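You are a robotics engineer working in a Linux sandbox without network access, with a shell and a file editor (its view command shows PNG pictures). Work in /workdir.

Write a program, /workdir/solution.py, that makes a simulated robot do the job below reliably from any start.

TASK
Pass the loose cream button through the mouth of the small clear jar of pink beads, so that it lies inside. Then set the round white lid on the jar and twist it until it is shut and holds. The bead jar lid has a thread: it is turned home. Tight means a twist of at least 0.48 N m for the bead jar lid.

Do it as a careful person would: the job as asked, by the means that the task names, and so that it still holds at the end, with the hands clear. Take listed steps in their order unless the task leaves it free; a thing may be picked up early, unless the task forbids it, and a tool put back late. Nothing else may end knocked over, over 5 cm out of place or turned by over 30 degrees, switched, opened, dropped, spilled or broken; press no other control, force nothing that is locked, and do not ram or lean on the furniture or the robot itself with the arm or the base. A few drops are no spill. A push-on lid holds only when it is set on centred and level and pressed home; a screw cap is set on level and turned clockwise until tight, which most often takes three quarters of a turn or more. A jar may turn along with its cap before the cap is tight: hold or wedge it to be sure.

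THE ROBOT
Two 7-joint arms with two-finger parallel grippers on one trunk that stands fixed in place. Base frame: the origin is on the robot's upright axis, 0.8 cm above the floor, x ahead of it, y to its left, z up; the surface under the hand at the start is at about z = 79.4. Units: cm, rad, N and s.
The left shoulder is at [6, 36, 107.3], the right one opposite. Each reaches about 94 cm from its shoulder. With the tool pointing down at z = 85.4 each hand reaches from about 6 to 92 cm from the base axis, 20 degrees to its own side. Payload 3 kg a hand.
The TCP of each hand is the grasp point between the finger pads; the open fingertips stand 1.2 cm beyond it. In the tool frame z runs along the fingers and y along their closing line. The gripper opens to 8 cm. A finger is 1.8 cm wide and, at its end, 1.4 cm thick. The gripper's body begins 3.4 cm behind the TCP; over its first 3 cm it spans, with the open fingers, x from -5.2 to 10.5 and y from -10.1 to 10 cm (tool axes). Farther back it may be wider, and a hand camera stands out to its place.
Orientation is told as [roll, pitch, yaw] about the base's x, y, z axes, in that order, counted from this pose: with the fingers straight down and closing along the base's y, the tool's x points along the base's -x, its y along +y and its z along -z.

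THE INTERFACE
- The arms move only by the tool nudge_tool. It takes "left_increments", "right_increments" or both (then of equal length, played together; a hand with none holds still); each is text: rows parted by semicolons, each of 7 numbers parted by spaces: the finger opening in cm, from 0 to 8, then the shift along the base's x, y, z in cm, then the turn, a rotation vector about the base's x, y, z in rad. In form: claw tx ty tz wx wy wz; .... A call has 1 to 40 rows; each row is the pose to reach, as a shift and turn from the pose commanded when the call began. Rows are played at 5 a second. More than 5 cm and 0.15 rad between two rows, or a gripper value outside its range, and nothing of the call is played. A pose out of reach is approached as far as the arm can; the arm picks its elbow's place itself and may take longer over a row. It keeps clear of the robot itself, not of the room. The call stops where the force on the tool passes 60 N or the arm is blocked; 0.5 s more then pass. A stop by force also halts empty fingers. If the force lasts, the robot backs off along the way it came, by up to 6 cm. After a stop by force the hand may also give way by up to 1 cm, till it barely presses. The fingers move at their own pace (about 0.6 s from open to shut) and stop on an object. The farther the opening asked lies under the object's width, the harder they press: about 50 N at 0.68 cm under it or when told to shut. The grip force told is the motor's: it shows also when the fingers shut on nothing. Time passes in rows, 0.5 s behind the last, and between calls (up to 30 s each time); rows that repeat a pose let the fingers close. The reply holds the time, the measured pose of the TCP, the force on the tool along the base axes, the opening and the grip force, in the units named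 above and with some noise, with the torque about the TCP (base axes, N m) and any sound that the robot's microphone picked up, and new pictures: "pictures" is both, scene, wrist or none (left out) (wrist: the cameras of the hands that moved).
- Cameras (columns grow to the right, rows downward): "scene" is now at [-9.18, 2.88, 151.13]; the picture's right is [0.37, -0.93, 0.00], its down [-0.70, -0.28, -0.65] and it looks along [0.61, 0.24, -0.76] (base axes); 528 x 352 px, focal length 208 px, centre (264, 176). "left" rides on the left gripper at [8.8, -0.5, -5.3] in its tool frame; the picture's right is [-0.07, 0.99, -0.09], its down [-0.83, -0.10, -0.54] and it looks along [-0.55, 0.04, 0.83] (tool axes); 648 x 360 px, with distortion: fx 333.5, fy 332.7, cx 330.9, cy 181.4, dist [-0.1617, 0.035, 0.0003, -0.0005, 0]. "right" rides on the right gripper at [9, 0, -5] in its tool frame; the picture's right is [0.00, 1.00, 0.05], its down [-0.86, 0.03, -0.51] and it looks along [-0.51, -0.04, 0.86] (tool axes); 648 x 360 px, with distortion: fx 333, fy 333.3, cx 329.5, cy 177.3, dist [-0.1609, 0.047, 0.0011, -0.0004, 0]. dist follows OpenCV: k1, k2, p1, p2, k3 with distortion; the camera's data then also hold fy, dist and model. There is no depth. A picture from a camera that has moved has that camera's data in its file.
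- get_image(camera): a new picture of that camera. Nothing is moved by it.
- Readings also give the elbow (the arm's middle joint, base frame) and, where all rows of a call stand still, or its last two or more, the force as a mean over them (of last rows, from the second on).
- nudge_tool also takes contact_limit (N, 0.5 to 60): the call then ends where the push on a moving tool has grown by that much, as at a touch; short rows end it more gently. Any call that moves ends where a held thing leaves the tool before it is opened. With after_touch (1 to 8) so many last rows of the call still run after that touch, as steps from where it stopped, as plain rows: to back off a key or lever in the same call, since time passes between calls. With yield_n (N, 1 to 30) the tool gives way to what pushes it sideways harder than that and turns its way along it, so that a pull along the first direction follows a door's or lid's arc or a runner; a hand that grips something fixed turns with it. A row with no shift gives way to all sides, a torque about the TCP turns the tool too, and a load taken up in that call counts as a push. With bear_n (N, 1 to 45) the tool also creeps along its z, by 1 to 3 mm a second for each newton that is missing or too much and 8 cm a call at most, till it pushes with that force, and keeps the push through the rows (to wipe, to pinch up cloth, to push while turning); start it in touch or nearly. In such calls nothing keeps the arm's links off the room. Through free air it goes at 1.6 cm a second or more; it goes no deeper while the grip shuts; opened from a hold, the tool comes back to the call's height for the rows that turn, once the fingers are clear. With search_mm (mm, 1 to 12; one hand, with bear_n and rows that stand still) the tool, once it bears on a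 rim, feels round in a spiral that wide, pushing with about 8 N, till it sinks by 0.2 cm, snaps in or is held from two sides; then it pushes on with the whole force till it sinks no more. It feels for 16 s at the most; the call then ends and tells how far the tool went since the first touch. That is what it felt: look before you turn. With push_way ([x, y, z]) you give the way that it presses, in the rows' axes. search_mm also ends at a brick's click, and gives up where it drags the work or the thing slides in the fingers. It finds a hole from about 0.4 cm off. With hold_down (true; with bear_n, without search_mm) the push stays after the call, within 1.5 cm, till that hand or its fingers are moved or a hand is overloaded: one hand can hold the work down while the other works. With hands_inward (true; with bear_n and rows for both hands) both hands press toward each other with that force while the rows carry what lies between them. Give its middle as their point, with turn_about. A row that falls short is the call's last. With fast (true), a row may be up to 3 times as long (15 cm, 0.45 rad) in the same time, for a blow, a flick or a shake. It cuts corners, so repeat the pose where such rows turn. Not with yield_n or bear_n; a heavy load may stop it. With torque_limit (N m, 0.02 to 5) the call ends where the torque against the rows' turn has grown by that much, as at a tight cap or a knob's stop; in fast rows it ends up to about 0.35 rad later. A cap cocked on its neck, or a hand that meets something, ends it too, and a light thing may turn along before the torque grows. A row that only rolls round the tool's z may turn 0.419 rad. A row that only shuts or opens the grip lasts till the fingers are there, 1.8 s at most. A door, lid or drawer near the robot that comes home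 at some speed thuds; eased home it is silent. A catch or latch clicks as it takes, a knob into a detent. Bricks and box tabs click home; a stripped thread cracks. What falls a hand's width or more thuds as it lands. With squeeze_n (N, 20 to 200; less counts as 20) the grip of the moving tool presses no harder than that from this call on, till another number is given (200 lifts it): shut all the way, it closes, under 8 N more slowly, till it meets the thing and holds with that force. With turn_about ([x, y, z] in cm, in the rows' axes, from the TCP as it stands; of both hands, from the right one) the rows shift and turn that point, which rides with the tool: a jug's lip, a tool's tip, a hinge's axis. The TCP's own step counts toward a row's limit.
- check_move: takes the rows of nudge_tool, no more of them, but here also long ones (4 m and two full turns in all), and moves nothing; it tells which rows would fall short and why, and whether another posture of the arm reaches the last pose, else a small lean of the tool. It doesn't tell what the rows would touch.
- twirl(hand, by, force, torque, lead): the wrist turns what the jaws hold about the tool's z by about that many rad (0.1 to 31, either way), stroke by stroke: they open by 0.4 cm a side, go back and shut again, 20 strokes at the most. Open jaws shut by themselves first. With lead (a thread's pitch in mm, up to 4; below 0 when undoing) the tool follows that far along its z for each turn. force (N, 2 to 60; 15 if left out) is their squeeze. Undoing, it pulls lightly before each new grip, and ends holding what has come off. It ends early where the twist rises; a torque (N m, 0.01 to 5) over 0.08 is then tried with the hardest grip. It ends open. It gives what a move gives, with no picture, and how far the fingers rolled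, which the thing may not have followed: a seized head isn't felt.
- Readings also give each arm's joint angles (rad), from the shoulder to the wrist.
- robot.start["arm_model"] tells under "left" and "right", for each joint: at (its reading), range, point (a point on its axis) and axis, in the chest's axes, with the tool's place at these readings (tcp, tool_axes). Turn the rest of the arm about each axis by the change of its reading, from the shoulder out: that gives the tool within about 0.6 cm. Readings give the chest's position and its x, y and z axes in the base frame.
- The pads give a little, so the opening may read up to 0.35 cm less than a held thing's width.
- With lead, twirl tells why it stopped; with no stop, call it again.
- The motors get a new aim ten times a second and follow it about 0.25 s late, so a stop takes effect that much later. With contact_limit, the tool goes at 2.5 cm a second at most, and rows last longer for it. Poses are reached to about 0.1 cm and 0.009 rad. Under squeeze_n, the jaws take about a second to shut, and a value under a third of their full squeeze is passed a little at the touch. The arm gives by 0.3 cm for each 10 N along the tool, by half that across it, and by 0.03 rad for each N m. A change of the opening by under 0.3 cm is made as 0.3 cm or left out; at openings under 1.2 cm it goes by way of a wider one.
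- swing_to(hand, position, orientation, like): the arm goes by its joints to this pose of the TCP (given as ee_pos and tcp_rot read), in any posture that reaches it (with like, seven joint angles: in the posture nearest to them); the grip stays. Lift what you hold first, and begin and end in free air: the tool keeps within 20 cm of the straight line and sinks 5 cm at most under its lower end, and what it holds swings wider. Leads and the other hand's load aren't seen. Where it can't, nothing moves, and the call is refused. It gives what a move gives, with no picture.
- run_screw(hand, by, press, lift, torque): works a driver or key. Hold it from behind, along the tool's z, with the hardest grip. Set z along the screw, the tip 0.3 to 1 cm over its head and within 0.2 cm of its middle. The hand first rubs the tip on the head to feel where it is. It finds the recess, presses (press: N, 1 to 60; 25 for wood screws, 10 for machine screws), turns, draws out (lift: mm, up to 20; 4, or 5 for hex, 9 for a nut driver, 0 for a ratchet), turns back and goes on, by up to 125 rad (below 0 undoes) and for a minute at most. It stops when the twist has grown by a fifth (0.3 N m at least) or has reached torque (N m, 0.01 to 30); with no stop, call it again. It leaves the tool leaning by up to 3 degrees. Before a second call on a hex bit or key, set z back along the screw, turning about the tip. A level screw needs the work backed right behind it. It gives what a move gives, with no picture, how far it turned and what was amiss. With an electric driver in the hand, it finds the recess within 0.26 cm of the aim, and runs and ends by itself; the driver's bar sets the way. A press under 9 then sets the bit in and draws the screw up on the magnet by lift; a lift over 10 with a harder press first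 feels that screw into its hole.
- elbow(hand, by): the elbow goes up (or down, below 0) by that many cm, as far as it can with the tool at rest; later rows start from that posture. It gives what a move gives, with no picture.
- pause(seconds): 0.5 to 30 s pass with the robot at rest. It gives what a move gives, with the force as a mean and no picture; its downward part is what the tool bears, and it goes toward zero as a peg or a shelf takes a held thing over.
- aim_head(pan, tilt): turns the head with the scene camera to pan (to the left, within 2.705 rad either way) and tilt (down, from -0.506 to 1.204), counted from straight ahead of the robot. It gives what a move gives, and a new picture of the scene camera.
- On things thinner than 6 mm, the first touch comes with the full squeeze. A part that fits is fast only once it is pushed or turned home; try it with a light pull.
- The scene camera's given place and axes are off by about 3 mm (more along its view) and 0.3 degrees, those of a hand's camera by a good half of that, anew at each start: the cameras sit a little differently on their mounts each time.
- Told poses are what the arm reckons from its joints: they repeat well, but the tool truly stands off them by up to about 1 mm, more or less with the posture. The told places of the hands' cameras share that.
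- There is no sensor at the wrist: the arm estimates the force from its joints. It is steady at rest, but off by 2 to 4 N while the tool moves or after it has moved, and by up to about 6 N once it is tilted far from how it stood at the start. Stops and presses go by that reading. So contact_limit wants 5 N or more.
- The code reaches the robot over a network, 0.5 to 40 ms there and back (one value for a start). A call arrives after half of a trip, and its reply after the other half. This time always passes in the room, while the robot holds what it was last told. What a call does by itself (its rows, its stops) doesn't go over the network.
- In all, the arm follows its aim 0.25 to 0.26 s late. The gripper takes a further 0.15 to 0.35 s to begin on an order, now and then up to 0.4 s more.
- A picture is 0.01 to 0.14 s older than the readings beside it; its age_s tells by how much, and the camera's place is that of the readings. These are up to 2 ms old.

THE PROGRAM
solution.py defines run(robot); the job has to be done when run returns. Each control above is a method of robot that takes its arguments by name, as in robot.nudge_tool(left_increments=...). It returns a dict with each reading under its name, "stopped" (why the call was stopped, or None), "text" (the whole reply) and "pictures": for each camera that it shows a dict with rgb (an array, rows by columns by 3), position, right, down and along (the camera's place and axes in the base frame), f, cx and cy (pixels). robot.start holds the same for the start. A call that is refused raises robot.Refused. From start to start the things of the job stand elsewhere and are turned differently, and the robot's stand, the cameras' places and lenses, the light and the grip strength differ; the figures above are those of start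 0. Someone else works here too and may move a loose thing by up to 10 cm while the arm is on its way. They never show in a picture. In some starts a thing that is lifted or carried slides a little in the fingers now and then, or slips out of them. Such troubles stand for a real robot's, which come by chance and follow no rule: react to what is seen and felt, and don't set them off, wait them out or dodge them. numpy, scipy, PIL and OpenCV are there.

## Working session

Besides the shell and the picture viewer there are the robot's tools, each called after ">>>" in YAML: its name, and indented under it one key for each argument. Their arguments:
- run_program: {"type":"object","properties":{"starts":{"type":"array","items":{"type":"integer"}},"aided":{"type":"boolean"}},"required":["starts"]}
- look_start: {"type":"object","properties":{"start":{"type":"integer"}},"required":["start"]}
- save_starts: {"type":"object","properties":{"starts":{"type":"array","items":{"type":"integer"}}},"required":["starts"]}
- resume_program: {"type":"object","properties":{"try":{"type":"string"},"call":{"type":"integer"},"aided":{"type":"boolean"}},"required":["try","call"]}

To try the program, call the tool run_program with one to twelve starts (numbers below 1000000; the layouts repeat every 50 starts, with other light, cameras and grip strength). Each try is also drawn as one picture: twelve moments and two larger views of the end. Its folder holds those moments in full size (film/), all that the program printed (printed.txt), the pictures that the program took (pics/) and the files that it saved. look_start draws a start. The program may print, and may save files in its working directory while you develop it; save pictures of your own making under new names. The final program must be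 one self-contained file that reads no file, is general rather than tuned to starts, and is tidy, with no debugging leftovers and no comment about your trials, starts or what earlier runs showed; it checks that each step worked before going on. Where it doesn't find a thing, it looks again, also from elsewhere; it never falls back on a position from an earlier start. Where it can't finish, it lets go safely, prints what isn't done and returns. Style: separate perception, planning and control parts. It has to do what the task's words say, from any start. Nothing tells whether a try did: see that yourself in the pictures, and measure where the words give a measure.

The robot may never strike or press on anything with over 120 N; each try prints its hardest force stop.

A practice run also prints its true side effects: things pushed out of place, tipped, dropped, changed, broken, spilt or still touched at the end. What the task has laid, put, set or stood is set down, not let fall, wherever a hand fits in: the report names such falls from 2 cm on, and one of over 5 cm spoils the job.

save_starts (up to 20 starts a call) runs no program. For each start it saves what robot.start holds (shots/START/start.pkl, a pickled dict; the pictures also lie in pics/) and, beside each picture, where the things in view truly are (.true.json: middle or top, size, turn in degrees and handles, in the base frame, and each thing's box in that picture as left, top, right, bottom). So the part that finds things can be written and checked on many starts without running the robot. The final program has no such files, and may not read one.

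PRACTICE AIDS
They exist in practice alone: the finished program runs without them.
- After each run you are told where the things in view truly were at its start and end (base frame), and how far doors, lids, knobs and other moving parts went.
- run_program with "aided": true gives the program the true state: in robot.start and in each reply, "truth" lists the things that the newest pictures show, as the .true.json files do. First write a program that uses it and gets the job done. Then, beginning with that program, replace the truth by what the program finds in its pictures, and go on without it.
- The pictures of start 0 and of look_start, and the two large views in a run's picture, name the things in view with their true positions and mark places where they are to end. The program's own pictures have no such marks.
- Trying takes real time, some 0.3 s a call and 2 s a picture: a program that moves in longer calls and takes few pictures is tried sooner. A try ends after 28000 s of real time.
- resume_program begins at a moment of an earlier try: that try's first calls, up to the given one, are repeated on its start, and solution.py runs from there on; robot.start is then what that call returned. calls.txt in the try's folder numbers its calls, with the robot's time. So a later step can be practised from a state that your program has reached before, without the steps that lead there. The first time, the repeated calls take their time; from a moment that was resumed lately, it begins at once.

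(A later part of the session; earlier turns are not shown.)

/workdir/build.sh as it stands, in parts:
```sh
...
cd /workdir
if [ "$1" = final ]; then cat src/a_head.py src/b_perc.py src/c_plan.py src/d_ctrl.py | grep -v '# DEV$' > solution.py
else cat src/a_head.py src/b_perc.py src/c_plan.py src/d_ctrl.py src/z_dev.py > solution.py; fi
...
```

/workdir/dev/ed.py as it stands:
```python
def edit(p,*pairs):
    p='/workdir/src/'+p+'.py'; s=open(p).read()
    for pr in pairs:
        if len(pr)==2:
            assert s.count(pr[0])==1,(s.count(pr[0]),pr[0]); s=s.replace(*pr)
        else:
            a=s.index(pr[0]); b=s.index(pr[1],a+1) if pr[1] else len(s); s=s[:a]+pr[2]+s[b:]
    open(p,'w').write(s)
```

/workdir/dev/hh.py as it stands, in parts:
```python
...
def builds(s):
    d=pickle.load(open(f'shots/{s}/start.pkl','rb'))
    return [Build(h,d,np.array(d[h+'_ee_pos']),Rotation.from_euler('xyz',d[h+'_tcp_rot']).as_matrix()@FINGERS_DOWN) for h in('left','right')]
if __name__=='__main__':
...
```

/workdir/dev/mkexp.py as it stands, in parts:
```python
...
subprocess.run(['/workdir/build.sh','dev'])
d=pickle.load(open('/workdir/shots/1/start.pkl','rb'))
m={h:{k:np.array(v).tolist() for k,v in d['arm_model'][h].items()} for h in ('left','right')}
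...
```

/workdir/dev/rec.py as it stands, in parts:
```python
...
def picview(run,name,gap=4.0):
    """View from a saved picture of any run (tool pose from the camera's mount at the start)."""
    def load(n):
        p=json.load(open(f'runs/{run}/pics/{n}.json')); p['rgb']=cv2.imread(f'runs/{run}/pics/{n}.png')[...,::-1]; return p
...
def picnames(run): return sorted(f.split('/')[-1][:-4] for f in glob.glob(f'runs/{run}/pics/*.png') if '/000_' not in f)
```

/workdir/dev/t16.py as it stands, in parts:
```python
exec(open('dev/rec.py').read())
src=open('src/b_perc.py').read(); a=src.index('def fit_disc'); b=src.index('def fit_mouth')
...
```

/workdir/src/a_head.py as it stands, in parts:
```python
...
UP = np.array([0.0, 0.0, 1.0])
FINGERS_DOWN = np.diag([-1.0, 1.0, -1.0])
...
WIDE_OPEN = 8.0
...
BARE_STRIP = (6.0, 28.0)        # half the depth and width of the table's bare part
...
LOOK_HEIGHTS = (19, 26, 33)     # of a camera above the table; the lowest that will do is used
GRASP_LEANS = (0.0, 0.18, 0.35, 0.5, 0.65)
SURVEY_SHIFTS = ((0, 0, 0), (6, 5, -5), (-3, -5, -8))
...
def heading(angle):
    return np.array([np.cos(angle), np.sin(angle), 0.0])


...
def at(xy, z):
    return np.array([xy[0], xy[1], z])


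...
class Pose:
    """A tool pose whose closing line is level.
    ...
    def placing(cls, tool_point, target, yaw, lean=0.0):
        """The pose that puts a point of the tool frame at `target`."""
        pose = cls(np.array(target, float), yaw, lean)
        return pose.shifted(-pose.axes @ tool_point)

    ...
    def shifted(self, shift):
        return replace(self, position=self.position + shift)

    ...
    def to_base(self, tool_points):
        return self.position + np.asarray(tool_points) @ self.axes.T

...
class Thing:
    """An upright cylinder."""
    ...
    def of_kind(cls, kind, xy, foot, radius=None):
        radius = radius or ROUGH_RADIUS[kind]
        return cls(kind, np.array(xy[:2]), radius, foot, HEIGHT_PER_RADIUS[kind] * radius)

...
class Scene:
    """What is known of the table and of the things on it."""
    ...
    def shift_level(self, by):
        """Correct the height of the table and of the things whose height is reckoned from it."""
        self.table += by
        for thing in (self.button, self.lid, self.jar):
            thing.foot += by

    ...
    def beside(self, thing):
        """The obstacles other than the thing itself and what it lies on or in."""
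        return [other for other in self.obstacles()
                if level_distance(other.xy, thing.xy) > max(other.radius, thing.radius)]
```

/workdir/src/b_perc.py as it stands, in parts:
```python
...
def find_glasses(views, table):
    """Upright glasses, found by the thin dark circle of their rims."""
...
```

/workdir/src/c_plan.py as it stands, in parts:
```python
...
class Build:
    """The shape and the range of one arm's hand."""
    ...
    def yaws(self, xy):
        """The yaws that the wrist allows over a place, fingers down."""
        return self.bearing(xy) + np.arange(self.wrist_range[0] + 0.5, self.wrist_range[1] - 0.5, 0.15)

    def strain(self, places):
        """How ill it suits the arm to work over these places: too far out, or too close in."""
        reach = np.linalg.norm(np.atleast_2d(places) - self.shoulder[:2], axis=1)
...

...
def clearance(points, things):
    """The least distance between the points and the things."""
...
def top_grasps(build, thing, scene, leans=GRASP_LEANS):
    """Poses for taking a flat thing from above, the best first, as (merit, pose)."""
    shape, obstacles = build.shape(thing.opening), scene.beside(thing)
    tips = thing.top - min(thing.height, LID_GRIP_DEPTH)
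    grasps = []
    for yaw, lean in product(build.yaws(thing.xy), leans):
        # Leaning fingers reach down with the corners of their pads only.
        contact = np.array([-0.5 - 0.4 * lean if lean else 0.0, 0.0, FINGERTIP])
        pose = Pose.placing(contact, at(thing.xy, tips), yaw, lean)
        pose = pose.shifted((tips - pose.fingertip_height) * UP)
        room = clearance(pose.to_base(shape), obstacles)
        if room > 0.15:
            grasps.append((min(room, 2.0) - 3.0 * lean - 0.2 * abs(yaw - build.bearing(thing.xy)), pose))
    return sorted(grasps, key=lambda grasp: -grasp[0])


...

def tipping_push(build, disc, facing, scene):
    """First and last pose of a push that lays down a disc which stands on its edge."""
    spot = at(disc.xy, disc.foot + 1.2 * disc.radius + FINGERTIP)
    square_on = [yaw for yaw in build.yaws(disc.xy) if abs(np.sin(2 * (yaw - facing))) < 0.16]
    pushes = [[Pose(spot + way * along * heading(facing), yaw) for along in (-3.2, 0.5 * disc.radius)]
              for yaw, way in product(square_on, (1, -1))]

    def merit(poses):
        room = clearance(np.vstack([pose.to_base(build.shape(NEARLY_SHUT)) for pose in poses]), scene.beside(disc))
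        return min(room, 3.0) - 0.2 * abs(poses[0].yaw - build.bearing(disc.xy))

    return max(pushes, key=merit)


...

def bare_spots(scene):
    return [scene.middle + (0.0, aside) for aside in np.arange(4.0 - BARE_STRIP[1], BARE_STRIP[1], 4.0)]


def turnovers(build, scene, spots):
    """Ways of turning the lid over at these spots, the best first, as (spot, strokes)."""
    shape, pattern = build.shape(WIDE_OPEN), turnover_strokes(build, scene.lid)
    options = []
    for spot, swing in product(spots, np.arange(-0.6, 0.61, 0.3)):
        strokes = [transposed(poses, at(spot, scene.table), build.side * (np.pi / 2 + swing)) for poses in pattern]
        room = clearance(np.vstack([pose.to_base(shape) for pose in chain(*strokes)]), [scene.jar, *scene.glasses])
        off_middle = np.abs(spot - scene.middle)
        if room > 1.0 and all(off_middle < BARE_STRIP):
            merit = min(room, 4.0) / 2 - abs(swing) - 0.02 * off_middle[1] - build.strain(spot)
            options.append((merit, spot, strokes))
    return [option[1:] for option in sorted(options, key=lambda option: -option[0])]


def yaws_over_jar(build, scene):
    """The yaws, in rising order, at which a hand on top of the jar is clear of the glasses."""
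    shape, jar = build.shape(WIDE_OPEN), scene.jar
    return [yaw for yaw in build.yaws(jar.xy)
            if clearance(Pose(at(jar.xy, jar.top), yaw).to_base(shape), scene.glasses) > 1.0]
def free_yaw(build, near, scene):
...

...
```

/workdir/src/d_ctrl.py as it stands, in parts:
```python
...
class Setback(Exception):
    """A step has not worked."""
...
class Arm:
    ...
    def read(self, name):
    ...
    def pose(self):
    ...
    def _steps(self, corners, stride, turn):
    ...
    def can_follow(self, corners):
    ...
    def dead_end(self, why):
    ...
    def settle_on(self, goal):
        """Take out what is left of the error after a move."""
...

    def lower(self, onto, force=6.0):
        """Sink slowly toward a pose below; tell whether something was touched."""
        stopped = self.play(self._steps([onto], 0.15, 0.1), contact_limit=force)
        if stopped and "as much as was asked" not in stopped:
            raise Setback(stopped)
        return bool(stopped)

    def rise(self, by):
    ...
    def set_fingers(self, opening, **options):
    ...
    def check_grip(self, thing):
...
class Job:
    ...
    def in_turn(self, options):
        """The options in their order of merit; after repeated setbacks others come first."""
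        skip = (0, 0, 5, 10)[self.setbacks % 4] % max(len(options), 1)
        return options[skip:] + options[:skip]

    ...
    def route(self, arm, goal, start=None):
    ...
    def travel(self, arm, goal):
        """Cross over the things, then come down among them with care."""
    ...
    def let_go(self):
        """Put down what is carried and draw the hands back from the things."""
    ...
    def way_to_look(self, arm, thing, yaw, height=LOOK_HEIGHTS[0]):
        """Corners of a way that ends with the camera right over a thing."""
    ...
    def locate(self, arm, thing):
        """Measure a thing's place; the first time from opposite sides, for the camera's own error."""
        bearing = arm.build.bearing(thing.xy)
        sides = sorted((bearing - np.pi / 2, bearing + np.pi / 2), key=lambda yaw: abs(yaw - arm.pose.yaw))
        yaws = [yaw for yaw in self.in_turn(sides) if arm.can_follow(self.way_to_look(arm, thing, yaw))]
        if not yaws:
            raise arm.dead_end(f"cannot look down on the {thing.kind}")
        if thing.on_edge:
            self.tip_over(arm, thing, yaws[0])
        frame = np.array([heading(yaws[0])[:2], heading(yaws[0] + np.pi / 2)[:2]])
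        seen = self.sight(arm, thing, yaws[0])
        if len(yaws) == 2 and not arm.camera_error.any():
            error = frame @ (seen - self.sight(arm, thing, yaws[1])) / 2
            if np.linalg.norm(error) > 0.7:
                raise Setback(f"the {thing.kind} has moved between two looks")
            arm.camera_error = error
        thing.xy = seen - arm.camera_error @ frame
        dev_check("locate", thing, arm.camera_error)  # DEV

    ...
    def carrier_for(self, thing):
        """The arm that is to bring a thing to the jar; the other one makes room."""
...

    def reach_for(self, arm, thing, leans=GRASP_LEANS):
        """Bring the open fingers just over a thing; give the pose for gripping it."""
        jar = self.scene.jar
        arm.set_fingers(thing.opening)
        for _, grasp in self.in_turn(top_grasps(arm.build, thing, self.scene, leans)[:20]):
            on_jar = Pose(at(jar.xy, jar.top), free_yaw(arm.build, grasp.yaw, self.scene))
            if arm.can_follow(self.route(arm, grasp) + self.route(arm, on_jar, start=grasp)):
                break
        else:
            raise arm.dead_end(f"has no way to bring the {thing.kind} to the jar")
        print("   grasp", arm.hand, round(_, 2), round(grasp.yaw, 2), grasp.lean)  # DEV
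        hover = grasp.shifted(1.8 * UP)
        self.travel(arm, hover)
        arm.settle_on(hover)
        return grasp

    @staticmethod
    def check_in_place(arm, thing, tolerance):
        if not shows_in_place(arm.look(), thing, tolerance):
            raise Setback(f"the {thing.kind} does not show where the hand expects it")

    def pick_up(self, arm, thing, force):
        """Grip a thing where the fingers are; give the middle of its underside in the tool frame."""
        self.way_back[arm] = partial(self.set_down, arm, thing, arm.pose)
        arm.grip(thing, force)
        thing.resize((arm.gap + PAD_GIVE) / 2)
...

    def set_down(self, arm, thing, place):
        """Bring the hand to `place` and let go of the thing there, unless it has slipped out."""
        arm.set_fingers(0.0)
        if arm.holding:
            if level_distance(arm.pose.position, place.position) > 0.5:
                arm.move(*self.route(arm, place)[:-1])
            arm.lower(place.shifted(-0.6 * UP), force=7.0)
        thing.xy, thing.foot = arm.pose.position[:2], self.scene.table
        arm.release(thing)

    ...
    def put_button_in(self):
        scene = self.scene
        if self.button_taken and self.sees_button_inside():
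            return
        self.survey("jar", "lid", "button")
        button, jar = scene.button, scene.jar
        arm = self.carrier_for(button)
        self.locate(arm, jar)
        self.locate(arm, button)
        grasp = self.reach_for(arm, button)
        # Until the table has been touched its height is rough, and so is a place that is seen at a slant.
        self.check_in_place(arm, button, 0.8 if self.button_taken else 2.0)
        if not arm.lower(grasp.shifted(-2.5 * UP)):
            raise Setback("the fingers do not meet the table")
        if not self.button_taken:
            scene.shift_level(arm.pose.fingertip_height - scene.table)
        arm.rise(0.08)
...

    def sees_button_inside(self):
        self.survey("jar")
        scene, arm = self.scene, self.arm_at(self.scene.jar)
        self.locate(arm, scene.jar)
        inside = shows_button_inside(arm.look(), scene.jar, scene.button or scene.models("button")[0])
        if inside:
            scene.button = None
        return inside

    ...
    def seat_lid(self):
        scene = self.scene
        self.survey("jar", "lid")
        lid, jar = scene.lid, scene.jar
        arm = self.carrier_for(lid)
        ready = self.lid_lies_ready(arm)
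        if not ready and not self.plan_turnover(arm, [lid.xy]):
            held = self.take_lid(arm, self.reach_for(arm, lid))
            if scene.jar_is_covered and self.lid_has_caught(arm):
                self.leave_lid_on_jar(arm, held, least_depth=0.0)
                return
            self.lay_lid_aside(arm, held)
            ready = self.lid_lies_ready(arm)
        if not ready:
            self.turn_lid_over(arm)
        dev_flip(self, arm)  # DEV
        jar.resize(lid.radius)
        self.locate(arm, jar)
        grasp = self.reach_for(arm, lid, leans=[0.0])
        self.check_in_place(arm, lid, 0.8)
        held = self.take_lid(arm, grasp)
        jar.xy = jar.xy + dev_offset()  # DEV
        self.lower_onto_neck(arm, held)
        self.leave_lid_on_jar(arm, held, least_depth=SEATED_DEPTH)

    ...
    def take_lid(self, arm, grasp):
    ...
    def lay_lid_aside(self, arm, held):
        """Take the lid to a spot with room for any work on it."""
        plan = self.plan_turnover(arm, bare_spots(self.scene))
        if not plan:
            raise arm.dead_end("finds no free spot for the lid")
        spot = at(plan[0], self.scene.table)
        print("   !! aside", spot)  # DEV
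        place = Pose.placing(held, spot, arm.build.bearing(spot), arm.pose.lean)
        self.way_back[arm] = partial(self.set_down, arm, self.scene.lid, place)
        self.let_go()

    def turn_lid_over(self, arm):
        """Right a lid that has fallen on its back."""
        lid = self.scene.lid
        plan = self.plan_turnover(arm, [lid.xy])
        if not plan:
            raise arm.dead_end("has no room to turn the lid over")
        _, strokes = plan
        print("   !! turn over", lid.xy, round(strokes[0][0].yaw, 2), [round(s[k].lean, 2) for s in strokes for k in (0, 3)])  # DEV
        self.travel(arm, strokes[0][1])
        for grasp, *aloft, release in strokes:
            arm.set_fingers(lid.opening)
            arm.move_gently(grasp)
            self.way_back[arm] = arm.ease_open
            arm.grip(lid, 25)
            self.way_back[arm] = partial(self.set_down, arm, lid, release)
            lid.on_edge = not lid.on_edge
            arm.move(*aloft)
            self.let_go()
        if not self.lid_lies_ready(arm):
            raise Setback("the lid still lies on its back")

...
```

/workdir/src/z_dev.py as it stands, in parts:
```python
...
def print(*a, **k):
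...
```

```bash
cd /workdir && cat > dev/t17.py <<'EOF'
exec(open('dev/rec.py').read()); exec(open('src/c_plan.py').read().replace('-0.5 - 0.4 * lean if lean else 0.0','-0.5 * np.sign(lean) - 0.4 * lean'))
sizes=set()
for f in glob.glob('shots/*/pics/*.true.json')+glob.glob('shots/*/*.true.json'):
    t=json.load(open(f)); t=t if isinstance(t,list) else t['things']
    sizes|={tuple(x['size']) for x in t if x['name']=='tumbler'}
print(sorted(sizes))
d=pickle.load(open('shots/1/start.pkl','rb'))
B=[Build(h,d,np.array(d[h+'_ee_pos']),Rotation.from_euler('xyz',d[h+'_tcp_rot']).as_matrix()@FINGERS_DOWN) for h in('left','right')]
for run,tab in(('048_start46',79.55),('048_start47',71.45)):
    print(run,find_glasses([picview(run,k,8) for k in picnames(run)[:8]],tab))
for R,H in((4.3,9.6),(4.9,11.2)):
  for dist in (R+.6,R+1.5,R+2.3,R+3.2,R+4.2):
    row=[]
    for b in B:
        s=''
        for a in np.arange(0,6.28,np.pi/8):
            sc=Scene(75.0); sc.glasses=[Thing('glass',np.array([55,20.]),R,75,H)]; sc.button=Thing.of_kind('button',np.array([55,20.])+dist*heading(a)[:2],75)
            g=top_grasps(b,sc.button,sc,leans=(0,.18,.35,.5,.65,.8,-.2,-.4))
            s+=' %4.1f'%g[0][1].lean if g else '    X'
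        row.append(s)
    print(R,'%.1f'%dist,'L',row[0],'| R',row[1])
EOF
python dev/t17.py
```

```text
[(7.3, 7.1, 9.0), (7.6, 7.4, 9.1), (7.7, 7.5, 9.0), (7.8, 7.6, 10.0), (7.9, 7.7, 9.3), (8.0, 7.8, 9.1), (8.0, 7.8, 10.1), (8.1, 7.8, 9.1), (8.1, 7.9, 9.1), (8.1, 7.9, 9.3), (8.1, 7.9, 9.4), (8.1, 7.9, 10.0), (8.2, 8.0, 10.7), (8.4, 8.2, 10.7), (8.5, 8.3, 9.5), (8.6, 8.4, 10.0), (8.8, 8.6, 10.1), (8.9, 8.7, 9.6), (9.0, 8.7, 9.6), (9.0, 8.8, 9.6), (9.0, 8.8, 10.6), (9.1, 8.9, 9.6), (9.3, 9.0, 9.9)]
048_start46 [Thing(kind='glass', xy=array([59. , 29.8]), radius=4.3, foot=79.55, height=10.600000000000001, on_edge=False)]
048_start47 [Thing(kind='glass', xy=array([58.8,  6.4]), radius=3.9999999999999996, foot=71.45, height=9.8, on_edge=False)]
4.3 4.9 L     X    X    X    X    X    X    X    X    X    X    X    X    X    X    X    X | R     X    X    X    X    X    X    X    X    X    X    X    X    X    X    X    X
4.3 5.8 L   0.5  0.5  0.5  0.5    X    X    X  0.5  0.5  0.5  0.5  0.5  0.5  0.5  0.5  0.5 | R   0.5  0.5  0.5  0.5  0.5  0.5  0.5  0.5  0.5  0.5  0.5    X    X    X  0.5  0.5
4.3 6.6 L   0.7  0.7  0.7  0.7  0.5    X  0.8  0.7  0.7  0.7  0.7  0.7  0.7  0.7  0.7  0.7 | R   0.7  0.7  0.7  0.7  0.7  0.7  0.7  0.7  0.7  0.7  0.7  0.5    X  0.5  0.7  0.7
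4.3 7.5 L   0.8  0.8  0.8  0.8  0.8  0.5  0.5  0.8  0.8  0.8  0.8  0.8  0.8  0.8  0.8  0.8 | R   0.8  0.8  0.8  0.8  0.8  0.8  0.8  0.8  0.8  0.8  0.8  0.7  0.8  0.7  0.8  0.8
4.3 8.5 L  -0.4 -0.4 -0.4 -0.4 -0.4 -0.4 -0.4 -0.4 -0.4 -0.4 -0.4 -0.4 -0.4 -0.4 -0.4 -0.4 | R  -0.4 -0.4 -0.4 -0.4 -0.4 -0.4 -0.4 -0.4 -0.4 -0.4 -0.4 -0.4 -0.4 -0.4 -0.4 -0.4
4.9 5.5 L     X    X    X    X    X    X    X    X    X    X    X    X    X    X    X    X | R     X    X    X    X    X    X    X    X    X    X    X    X    X    X    X    X
4.9 6.4 L     X    X    X    X    X    X    X    X    X    X    X    X    X    X    X    X | R     X    X    X    X    X    X    X    X    X    X    X    X    X    X    X    X
4.9 7.2 L   0.8  0.8  0.8  0.8  0.8    X    X  0.8  0.8  0.8  0.8  0.8  0.8  0.8  0.8  0.8 | R   0.8  0.8  0.8  0.8  0.8  0.8  0.8  0.8  0.8  0.8  0.8    X    X    X  0.8  0.8
4.9 8.1 L   0.8  0.8  0.8  0.8  0.8  0.8  0.8  0.8  0.8  0.8  0.8  0.8  0.8  0.8  0.8  0.8 | R   0.8  0.8  0.8  0.8  0.8  0.8  0.8  0.8  0.8  0.8  0.8  0.8  0.8  0.8  0.8  0.8
4.9 9.1 L  -0.4 -0.4 -0.4 -0.4 -0.4 -0.4 -0.4 -0.4 -0.4 -0.4 -0.4 -0.4 -0.4 -0.4 -0.4 -0.4 | R  -0.4 -0.4 -0.4 -0.4 -0.4 -0.4 -0.4 -0.4 -0.4 -0.4 -0.4 -0.4 -0.4 -0.4 -0.4 -0.4
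```

```bash
cd /workdir && python - <<'EOF'
exec(open('/workdir/dev/ed.py').read())
edit('a_head',('GRASP_LEANS = (0.0, 0.18, 0.35, 0.5, 0.65)','GRASP_LEANS = (-0.4, -0.2, 0.0, 0.18, 0.35, 0.5, 0.65, 0.8)'))
edit('c_plan',('-0.5 - 0.4 * lean if lean else 0.0','-0.5 * np.sign(lean) - 0.4 * lean'),
('- 3.0 * lean - 0.2','- 3.0 * abs(lean) - 0.2'),
('''def bare_spots(scene):''','def turnovers(',''),
('def tipping_push(','''def bare_spots(scene):
    return [scene.middle + (0.0, aside) for aside in np.arange(4.0 - BARE_STRIP[1], BARE_STRIP[1], 4.0)]


def common_spot(builds, thing, scene):
    """A spot for a thing that both arms reach well, with room all round it."""
    def merit(spot):
        room = clearance(at(spot, scene.table)[None], scene.beside(thing))
        return min(room, 11.0) / 3 - max(build.strain(spot) for build in builds)

    return max(bare_spots(scene), key=merit)


def placings(build, thing, held, pose, spot, scene):
    """Poses that lay a held thing flat at a spot, those that are nearest to `pose` in yaw first."""
    shape, obstacles = build.shape(WIDE_OPEN), scene.beside(thing)
    places = [Pose.placing(held, at(spot, scene.table), yaw, pose.lean) for yaw in build.yaws(spot)[::2]]
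    return sorted((place for place in places if clearance(place.to_base(shape), obstacles) > 1.0),
                  key=lambda place: abs(place.yaw - pose.yaw))


def tipping_push('''))
edit('d_ctrl',
('''    def lower(self, onto, force=6.0):''','''    def lower(self, onto, force=6.0, stride=0.15):'''),
('self._steps([onto], 0.15, 0.1)','self._steps([onto], stride, 0.1)'),
('(0, 0, 5, 10)[self.setbacks % 4]','(0, 0, 5, 10, 3)[self.setbacks % 5]'),
('''        if len(yaws) == 2 and not arm.camera_error.any():
''','''        if len(yaws) == 2 and not arm.camera_error.any() and arm.can_follow(self.way_to_look(arm, thing, yaws[1])):
'''),
('    def reach_for(self','    @staticmethod\n    def check_in_place','''    def hand_over(self, thing, take):
        """If neither arm has got a thing to the jar, have one of them lay it where both reach it."""
        if all(arm.dead_ends for arm in self.arms):
            giver = self.carrier_for(thing)
            self.locate(giver, thing)
            held = take(giver, self.reach_for(giver, thing, for_jar=False))
            self.lay_aside(giver, thing, held, common_spot([arm.build for arm in self.arms], thing, self.scene))
            for arm in self.arms:
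                arm.dead_ends = 0

    def reach_for(self, arm, thing, leans=GRASP_LEANS, for_jar=True):
        """Bring the open fingers just over a thing; give the pose for gripping it."""
        jar = self.scene.jar
        arm.set_fingers(thing.opening)
        for _, grasp in self.in_turn(top_grasps(arm.build, thing, self.scene, leans)[:30]):
            on_jar = Pose(at(jar.xy, jar.top), free_yaw(arm.build, grasp.yaw, self.scene))
            if arm.can_follow(self.route(arm, grasp) + (self.route(arm, on_jar, start=grasp) if for_jar else [])):
                break
        else:
            raise arm.dead_end(f"has no way to fetch the {thing.kind}")
        print("   grasp", arm.hand, round(_, 2), round(grasp.yaw, 2), grasp.lean)  # DEV
        hover = grasp.shifted((1.1 + 0.63 * thing.radius) * UP)  # The camera sees all of the thing from here.
        self.travel(arm, hover)
        arm.settle_on(hover)
        return grasp

'''),
('''    def set_down(self, arm, thing, place):''','''    def lay_aside(self, arm, thing, held, spot):
        """Put what the hand holds down at another spot on the table."""
        print("   !! aside", thing.kind, spot)  # DEV
        for place in placings(arm.build, thing, held, arm.pose, spot, self.scene):
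            if arm.can_follow(self.route(arm, place)):
                self.way_back[arm] = partial(self.set_down, arm, thing, place)
                self.let_go()
                return
        raise arm.dead_end(f"cannot lay the {thing.kind} aside")

    def set_down(self, arm, thing, place):'''),
('''        arm = self.carrier_for(button)
''','''        self.locate(arm, jar)
        arm.check_grip(button)''','''        self.hand_over(button, self.take_button)
        arm = self.carrier_for(button)
        self.locate(arm, jar)
        self.locate(arm, button)
        held = self.take_button(arm, self.reach_for(arm, button))
'''),
('''    def sees_button_inside(self):''','''    def take_button(self, arm, grasp):
        """Feel for the table on both sides of the button, and grip it just above."""
        scene = self.scene
        # Until the table has been touched its height is rough, and so is a place that is seen at a slant.
        self.check_in_place(arm, scene.button, 0.8 if self.button_taken else 2.0)
        if not arm.lower(grasp.shifted(-2.5 * UP), stride=0.06):
            raise Setback("the fingers do not meet the table")
        if not self.button_taken:
            scene.shift_level(arm.pose.fingertip_height - scene.table)
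        arm.rise(0.08)
        held = self.pick_up(arm, scene.button, 20)
        self.button_taken = True
        return held

    def sees_button_inside(self):'''),
('''        arm = self.carrier_for(lid)
''','''        self.hand_over(lid, self.take_lid)
        arm = self.carrier_for(lid)
'''),
('held = self.take_lid(arm, self.reach_for(arm, lid))','held = self.take_lid(arm, self.reach_for(arm, lid, for_jar=False))'),
('''        spot = at(plan[0], self.scene.table)
''','''    def turn_lid_over''','''        self.lay_aside(arm, self.scene.lid, held, plan[0])

'''))
EOF
sed -n '/# ---- The button/,/def sees_button_inside/p;/def seat_lid/,/def lid_lies_ready/p' src/d_ctrl.py
```

```text
    # ---- The button ---------------------------------------------------------

    def put_button_in(self):
        scene = self.scene
        if self.button_taken and self.sees_button_inside():
            return
        self.survey("jar", "lid", "button")
        button, jar = scene.button, scene.jar
        self.hand_over(button, self.take_button)
        arm = self.carrier_for(button)
        self.locate(arm, jar)
        self.locate(arm, button)
        held = self.take_button(arm, self.reach_for(arm, button))
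        self.locate(arm, jar)
        arm.check_grip(button)
        yaw = free_yaw(arm.build, arm.pose.yaw, scene)
        on_rim = Pose.placing((held[0], 0.0, FINGERTIP), at(jar.xy, jar.top), yaw)
        self.travel(arm, on_rim.shifted(1.5 * UP))
        arm.settle_on(on_rim.shifted(1.5 * UP))
        self.check_in_place(arm, jar, 1.5)
        if not arm.lower(on_rim.shifted(-1.3 * UP), force=5.0):
            raise Setback("the fingers do not meet the jar's rim")
        arm.rise(0.3)
        del self.way_back[arm]
        arm.set_fingers(arm.gap + 0.6)
        button.xy = jar.xy
        dev_check("rim", jar, scene.table)  # DEV
        if not self.sees_button_inside():
            raise Setback("the button does not show in the jar")

    def take_button(self, arm, grasp):
        """Feel for the table on both sides of the button, and grip it just above."""
        scene = self.scene
        # Until the table has been touched its height is rough, and so is a place that is seen at a slant.
        self.check_in_place(arm, scene.button, 0.8 if self.button_taken else 2.0)
        if not arm.lower(grasp.shifted(-2.5 * UP), stride=0.06):
            raise Setback("the fingers do not meet the table")
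        if not self.button_taken:
            scene.shift_level(arm.pose.fingertip_height - scene.table)
        arm.rise(0.08)
        held = self.pick_up(arm, scene.button, 20)
        self.button_taken = True
        return held

    def sees_button_inside(self):
    def seat_lid(self):
        scene = self.scene
        self.survey("jar", "lid")
        lid, jar = scene.lid, scene.jar
        self.hand_over(lid, self.take_lid)
        arm = self.carrier_for(lid)
        ready = self.lid_lies_ready(arm)
        if not ready and not self.plan_turnover(arm, [lid.xy]):
            held = self.take_lid(arm, self.reach_for(arm, lid, for_jar=False))
            if scene.jar_is_covered and self.lid_has_caught(arm):
                self.leave_lid_on_jar(arm, held, least_depth=0.0)
                return
            self.lay_lid_aside(arm, held)
            ready = self.lid_lies_ready(arm)
        if not ready:
            self.turn_lid_over(arm)
        dev_flip(self, arm)  # DEV
        jar.resize(lid.radius)
        self.locate(arm, jar)
        grasp = self.reach_for(arm, lid, leans=[0.0])
        self.check_in_place(arm, lid, 0.8)
        held = self.take_lid(arm, grasp)
        jar.xy = jar.xy + dev_offset()  # DEV
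        self.lower_onto_neck(arm, held)
        self.leave_lid_on_jar(arm, held, least_depth=SEATED_DEPTH)

    def lid_lies_ready(self, arm):
```

```bash
cd /workdir && cat build.sh && wc -l src/*.py && cat src/a_head.py && cat dev/mkexp.py
```

```text
#!/bin/bash
# ./build.sh dev | final
cd /workdir
if [ "$1" = final ]; then cat src/a_head.py src/b_perc.py src/c_plan.py src/d_ctrl.py | grep -v '# DEV$' > solution.py
else cat src/a_head.py src/b_perc.py src/c_plan.py src/d_ctrl.py src/z_dev.py > solution.py; fi
python -c "import solution" && wc -l solution.py; rm -rf __pycache__
  186 src/a_head.py
  380 src/b_perc.py
  267 src/c_plan.py
  722 src/d_ctrl.py
  144 src/z_dev.py
 1699 total
"""Put the cream button into the bead jar, then screw the white lid on tight.

The hands' cameras find the things. One hand lets the button in at the jar's
mouth, one seats the lid and turns it home; then one hand holds the jar from
the side while the other tightens the lid against a measured twist.

Units are cm, rad, N and N m, in the robot's base frame. The file has four
parts: geometry, perception, planning and control.
"""
from dataclasses import dataclass, field, replace
from functools import partial
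from itertools import chain, product

import cv2
import numpy as np
from scipy import ndimage, optimize
from scipy.spatial.transform import Rotation

# =============================================================================
# Geometry
# =============================================================================

UP = np.array([0.0, 0.0, 1.0])
FINGERS_DOWN = np.diag([-1.0, 1.0, -1.0])
FINGERTIP = 1.2                 # beyond the TCP
PAD_HALF_WIDTH = 0.9
WIDE_OPEN = 8.0
NEARLY_SHUT = 0.5
WORK_AREA = ((12.0, -75.0), (88.0, 75.0))
BARE_STRIP = (6.0, 28.0)        # half the depth and width of the table's bare part
CROSSING_HEIGHT = 9.5           # above the table; clears the jar wherever it stands
LID_GRIP_DEPTH = 0.9            # of the fingertips below the lid's top
PAD_GIVE = 0.13                 # a held thing is this much wider than the opening reads
NECK_DEPTH = 0.23               # of its radius: a centred lid sinks this far over the neck unturned
SEATED_DEPTH = 0.165            # of its radius: a lid that is cocked on the rim lies less deep
SEATING_PLAY = 0.13             # between the spots at which the lid is tried on the neck
TURN_HOME = 4.4                 # nearly three quarters of a turn; the rest is done with the jar held
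TWIST_STROKE = 0.36             # turn of the tightening hand in one grip
TWIST_ENOUGH = 0.6              # the 0.48 N m asked for, and the error of the reading
TWIST_AIM = 0.75
ATTEMPTS = 20                   # at each step
LOOK_HEIGHTS = (19, 26, 33)     # of a camera above the table; the lowest that will do is used
GRASP_LEANS = (-0.4, -0.2, 0.0, 0.18, 0.35, 0.5, 0.65, 0.8)
SURVEY_SHIFTS = ((0, 0, 0), (6, 5, -5), (-3, -5, -8))

# Rough radii, used until a thing has been measured.
ROUGH_RADIUS = {"button": 1.1, "lid": 2.65, "jar": 2.65}
# Heights as multiples of the thing's radius; the jar is as wide as its lid.
HEIGHT_PER_RADIUS = {"button": 0.3, "lid": 0.46, "jar": 2.52}


def heading(angle):
    return np.array([np.cos(angle), np.sin(angle), 0.0])


def spokes(count):
    """Level unit vectors, evenly spread round the circle."""
    return np.array([heading(2 * np.pi * k / count) for k in range(count)])


def at(xy, z):
    return np.array([xy[0], xy[1], z])


def level_distance(a, b):
    return float(np.hypot(a[0] - b[0], a[1] - b[1]))


@dataclass(frozen=True)
class Pose:
    """A tool pose whose closing line is level.

    yaw is not wrapped, so it also tells which way round the wrist has gone.
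    lean tips the tool about the closing line; above 0 the camera rises.
    """
    position: np.ndarray
    yaw: float
    lean: float = 0.0

    @classmethod
    def placing(cls, tool_point, target, yaw, lean=0.0):
        """The pose that puts a point of the tool frame at `target`."""
        pose = cls(np.array(target, float), yaw, lean)
        return pose.shifted(-pose.axes @ tool_point)

    @property
    def axes(self):
        return Rotation.from_euler("yz", [self.lean, self.yaw]).as_matrix() @ FINGERS_DOWN

    @property
    def fingertip_height(self):
        return self.position[2] - FINGERTIP * np.cos(self.lean) - PAD_HALF_WIDTH * abs(np.sin(self.lean))

    def shifted(self, shift):
        return replace(self, position=self.position + shift)

    def at_height(self, z):
        return replace(self, position=at(self.position, z))

    def to_base(self, tool_points):
        return self.position + np.asarray(tool_points) @ self.axes.T

    def steps_to(self, goal, stride, turn):
        """Evenly spaced poses from here to `goal`, without this one."""
        shift, yaw, lean = goal.position - self.position, goal.yaw - self.yaw, goal.lean - self.lean
        count = int(np.ceil(max(np.linalg.norm(shift) / stride, np.hypot(yaw, lean) / turn, 1)))
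        return [Pose(self.position + part * shift, self.yaw + part * yaw, self.lean + part * lean)
                for part in np.arange(1, count + 1) / count]


@dataclass
class Thing:
    """An upright cylinder."""
    kind: str
    xy: np.ndarray
    radius: float
    foot: float
    height: float
    on_edge: bool = False   # of a disc that does not lie flat

    @classmethod
    def of_kind(cls, kind, xy, foot, radius=None):
        radius = radius or ROUGH_RADIUS[kind]
        return cls(kind, np.array(xy[:2]), radius, foot, HEIGHT_PER_RADIUS[kind] * radius)

    @property
    def top(self):
        return self.foot + self.height

    @property
    def opening(self):
        """How far the fingers open to go round the thing."""
        return min(2 * self.radius + 1.8, WIDE_OPEN)

    def resize(self, radius):
        self.radius, self.height = radius, HEIGHT_PER_RADIUS[self.kind] * radius


@dataclass
class Scene:
    """What is known of the table and of the things on it."""
    table: float = None
    button: Thing = None
    lid: Thing = None
    jar: Thing = None
    middle: np.ndarray = None                   # of the bare part of the table
    glasses: list = field(default_factory=list)
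    lost: list = field(default_factory=list)    # things, at places where they were not found
    lid_seated: bool = False

    @property
    def jar_is_covered(self):
        return self.lid.foot > self.table + self.jar.height / 2

    def lose(self, thing):
        """Forget where a thing is, but not its size."""
        self.lost.append(thing)
        setattr(self, thing.kind, None)

    def misses(self, kind):
        return [thing for thing in self.lost if thing.kind == kind]

    def models(self, kind):
        """What to look for when a thing's place is not known; a lost lid may lie on the jar."""
        misses = self.misses(kind)
        on_table = replace(misses[-1], foot=self.table) if misses else Thing.of_kind(kind, (0, 0), self.table)
        if kind != "lid" or not misses:
            return [on_table]
        if self.lid_seated:
            return [misses[-1]]
        rim = self.table + HEIGHT_PER_RADIUS["jar"] * on_table.radius
        return [on_table, replace(on_table, foot=rim - NECK_DEPTH * on_table.radius / 2)]

    def shift_level(self, by):
        """Correct the height of the table and of the things whose height is reckoned from it."""
        self.table += by
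        for thing in (self.button, self.lid, self.jar):
            thing.foot += by

    def obstacles(self):
        return [thing for thing in (self.button, self.lid, self.jar, *self.glasses) if thing]

    def beside(self, thing):
        """The obstacles other than the thing itself and what it lies on or in."""
        return [other for other in self.obstacles()
                if level_distance(other.xy, thing.xy) > max(other.radius, thing.radius)]
# usage: python dev/mkexp.py body.py  -> solution.py = dev build + resume harness with experiment(job, robot)
import pickle, numpy as np, subprocess, sys
subprocess.run(['/workdir/build.sh','dev'])
d=pickle.load(open('/workdir/shots/1/start.pkl','rb'))
m={h:{k:np.array(v).tolist() for k,v in d['arm_model'][h].items()} for h in ('left','right')}
open('/workdir/solution.py','a').write('\n\n'+open(sys.argv[1]).read()+'''

def run(robot):
    robot.start['pictures'] = {h: robot.get_image(camera=h)['pictures'][h] for h in ('left', 'right')}
    robot.start.setdefault('arm_model', %r)
    robot.start.setdefault('chest position', [0, 0, 107.3])
    job = Job(robot)
    for arm in job.arms:
        arm.yaw, arm.opening = float(arm.read('tcp_rot')[2]), arm.gap
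    experiment(job)
'''%m)
```

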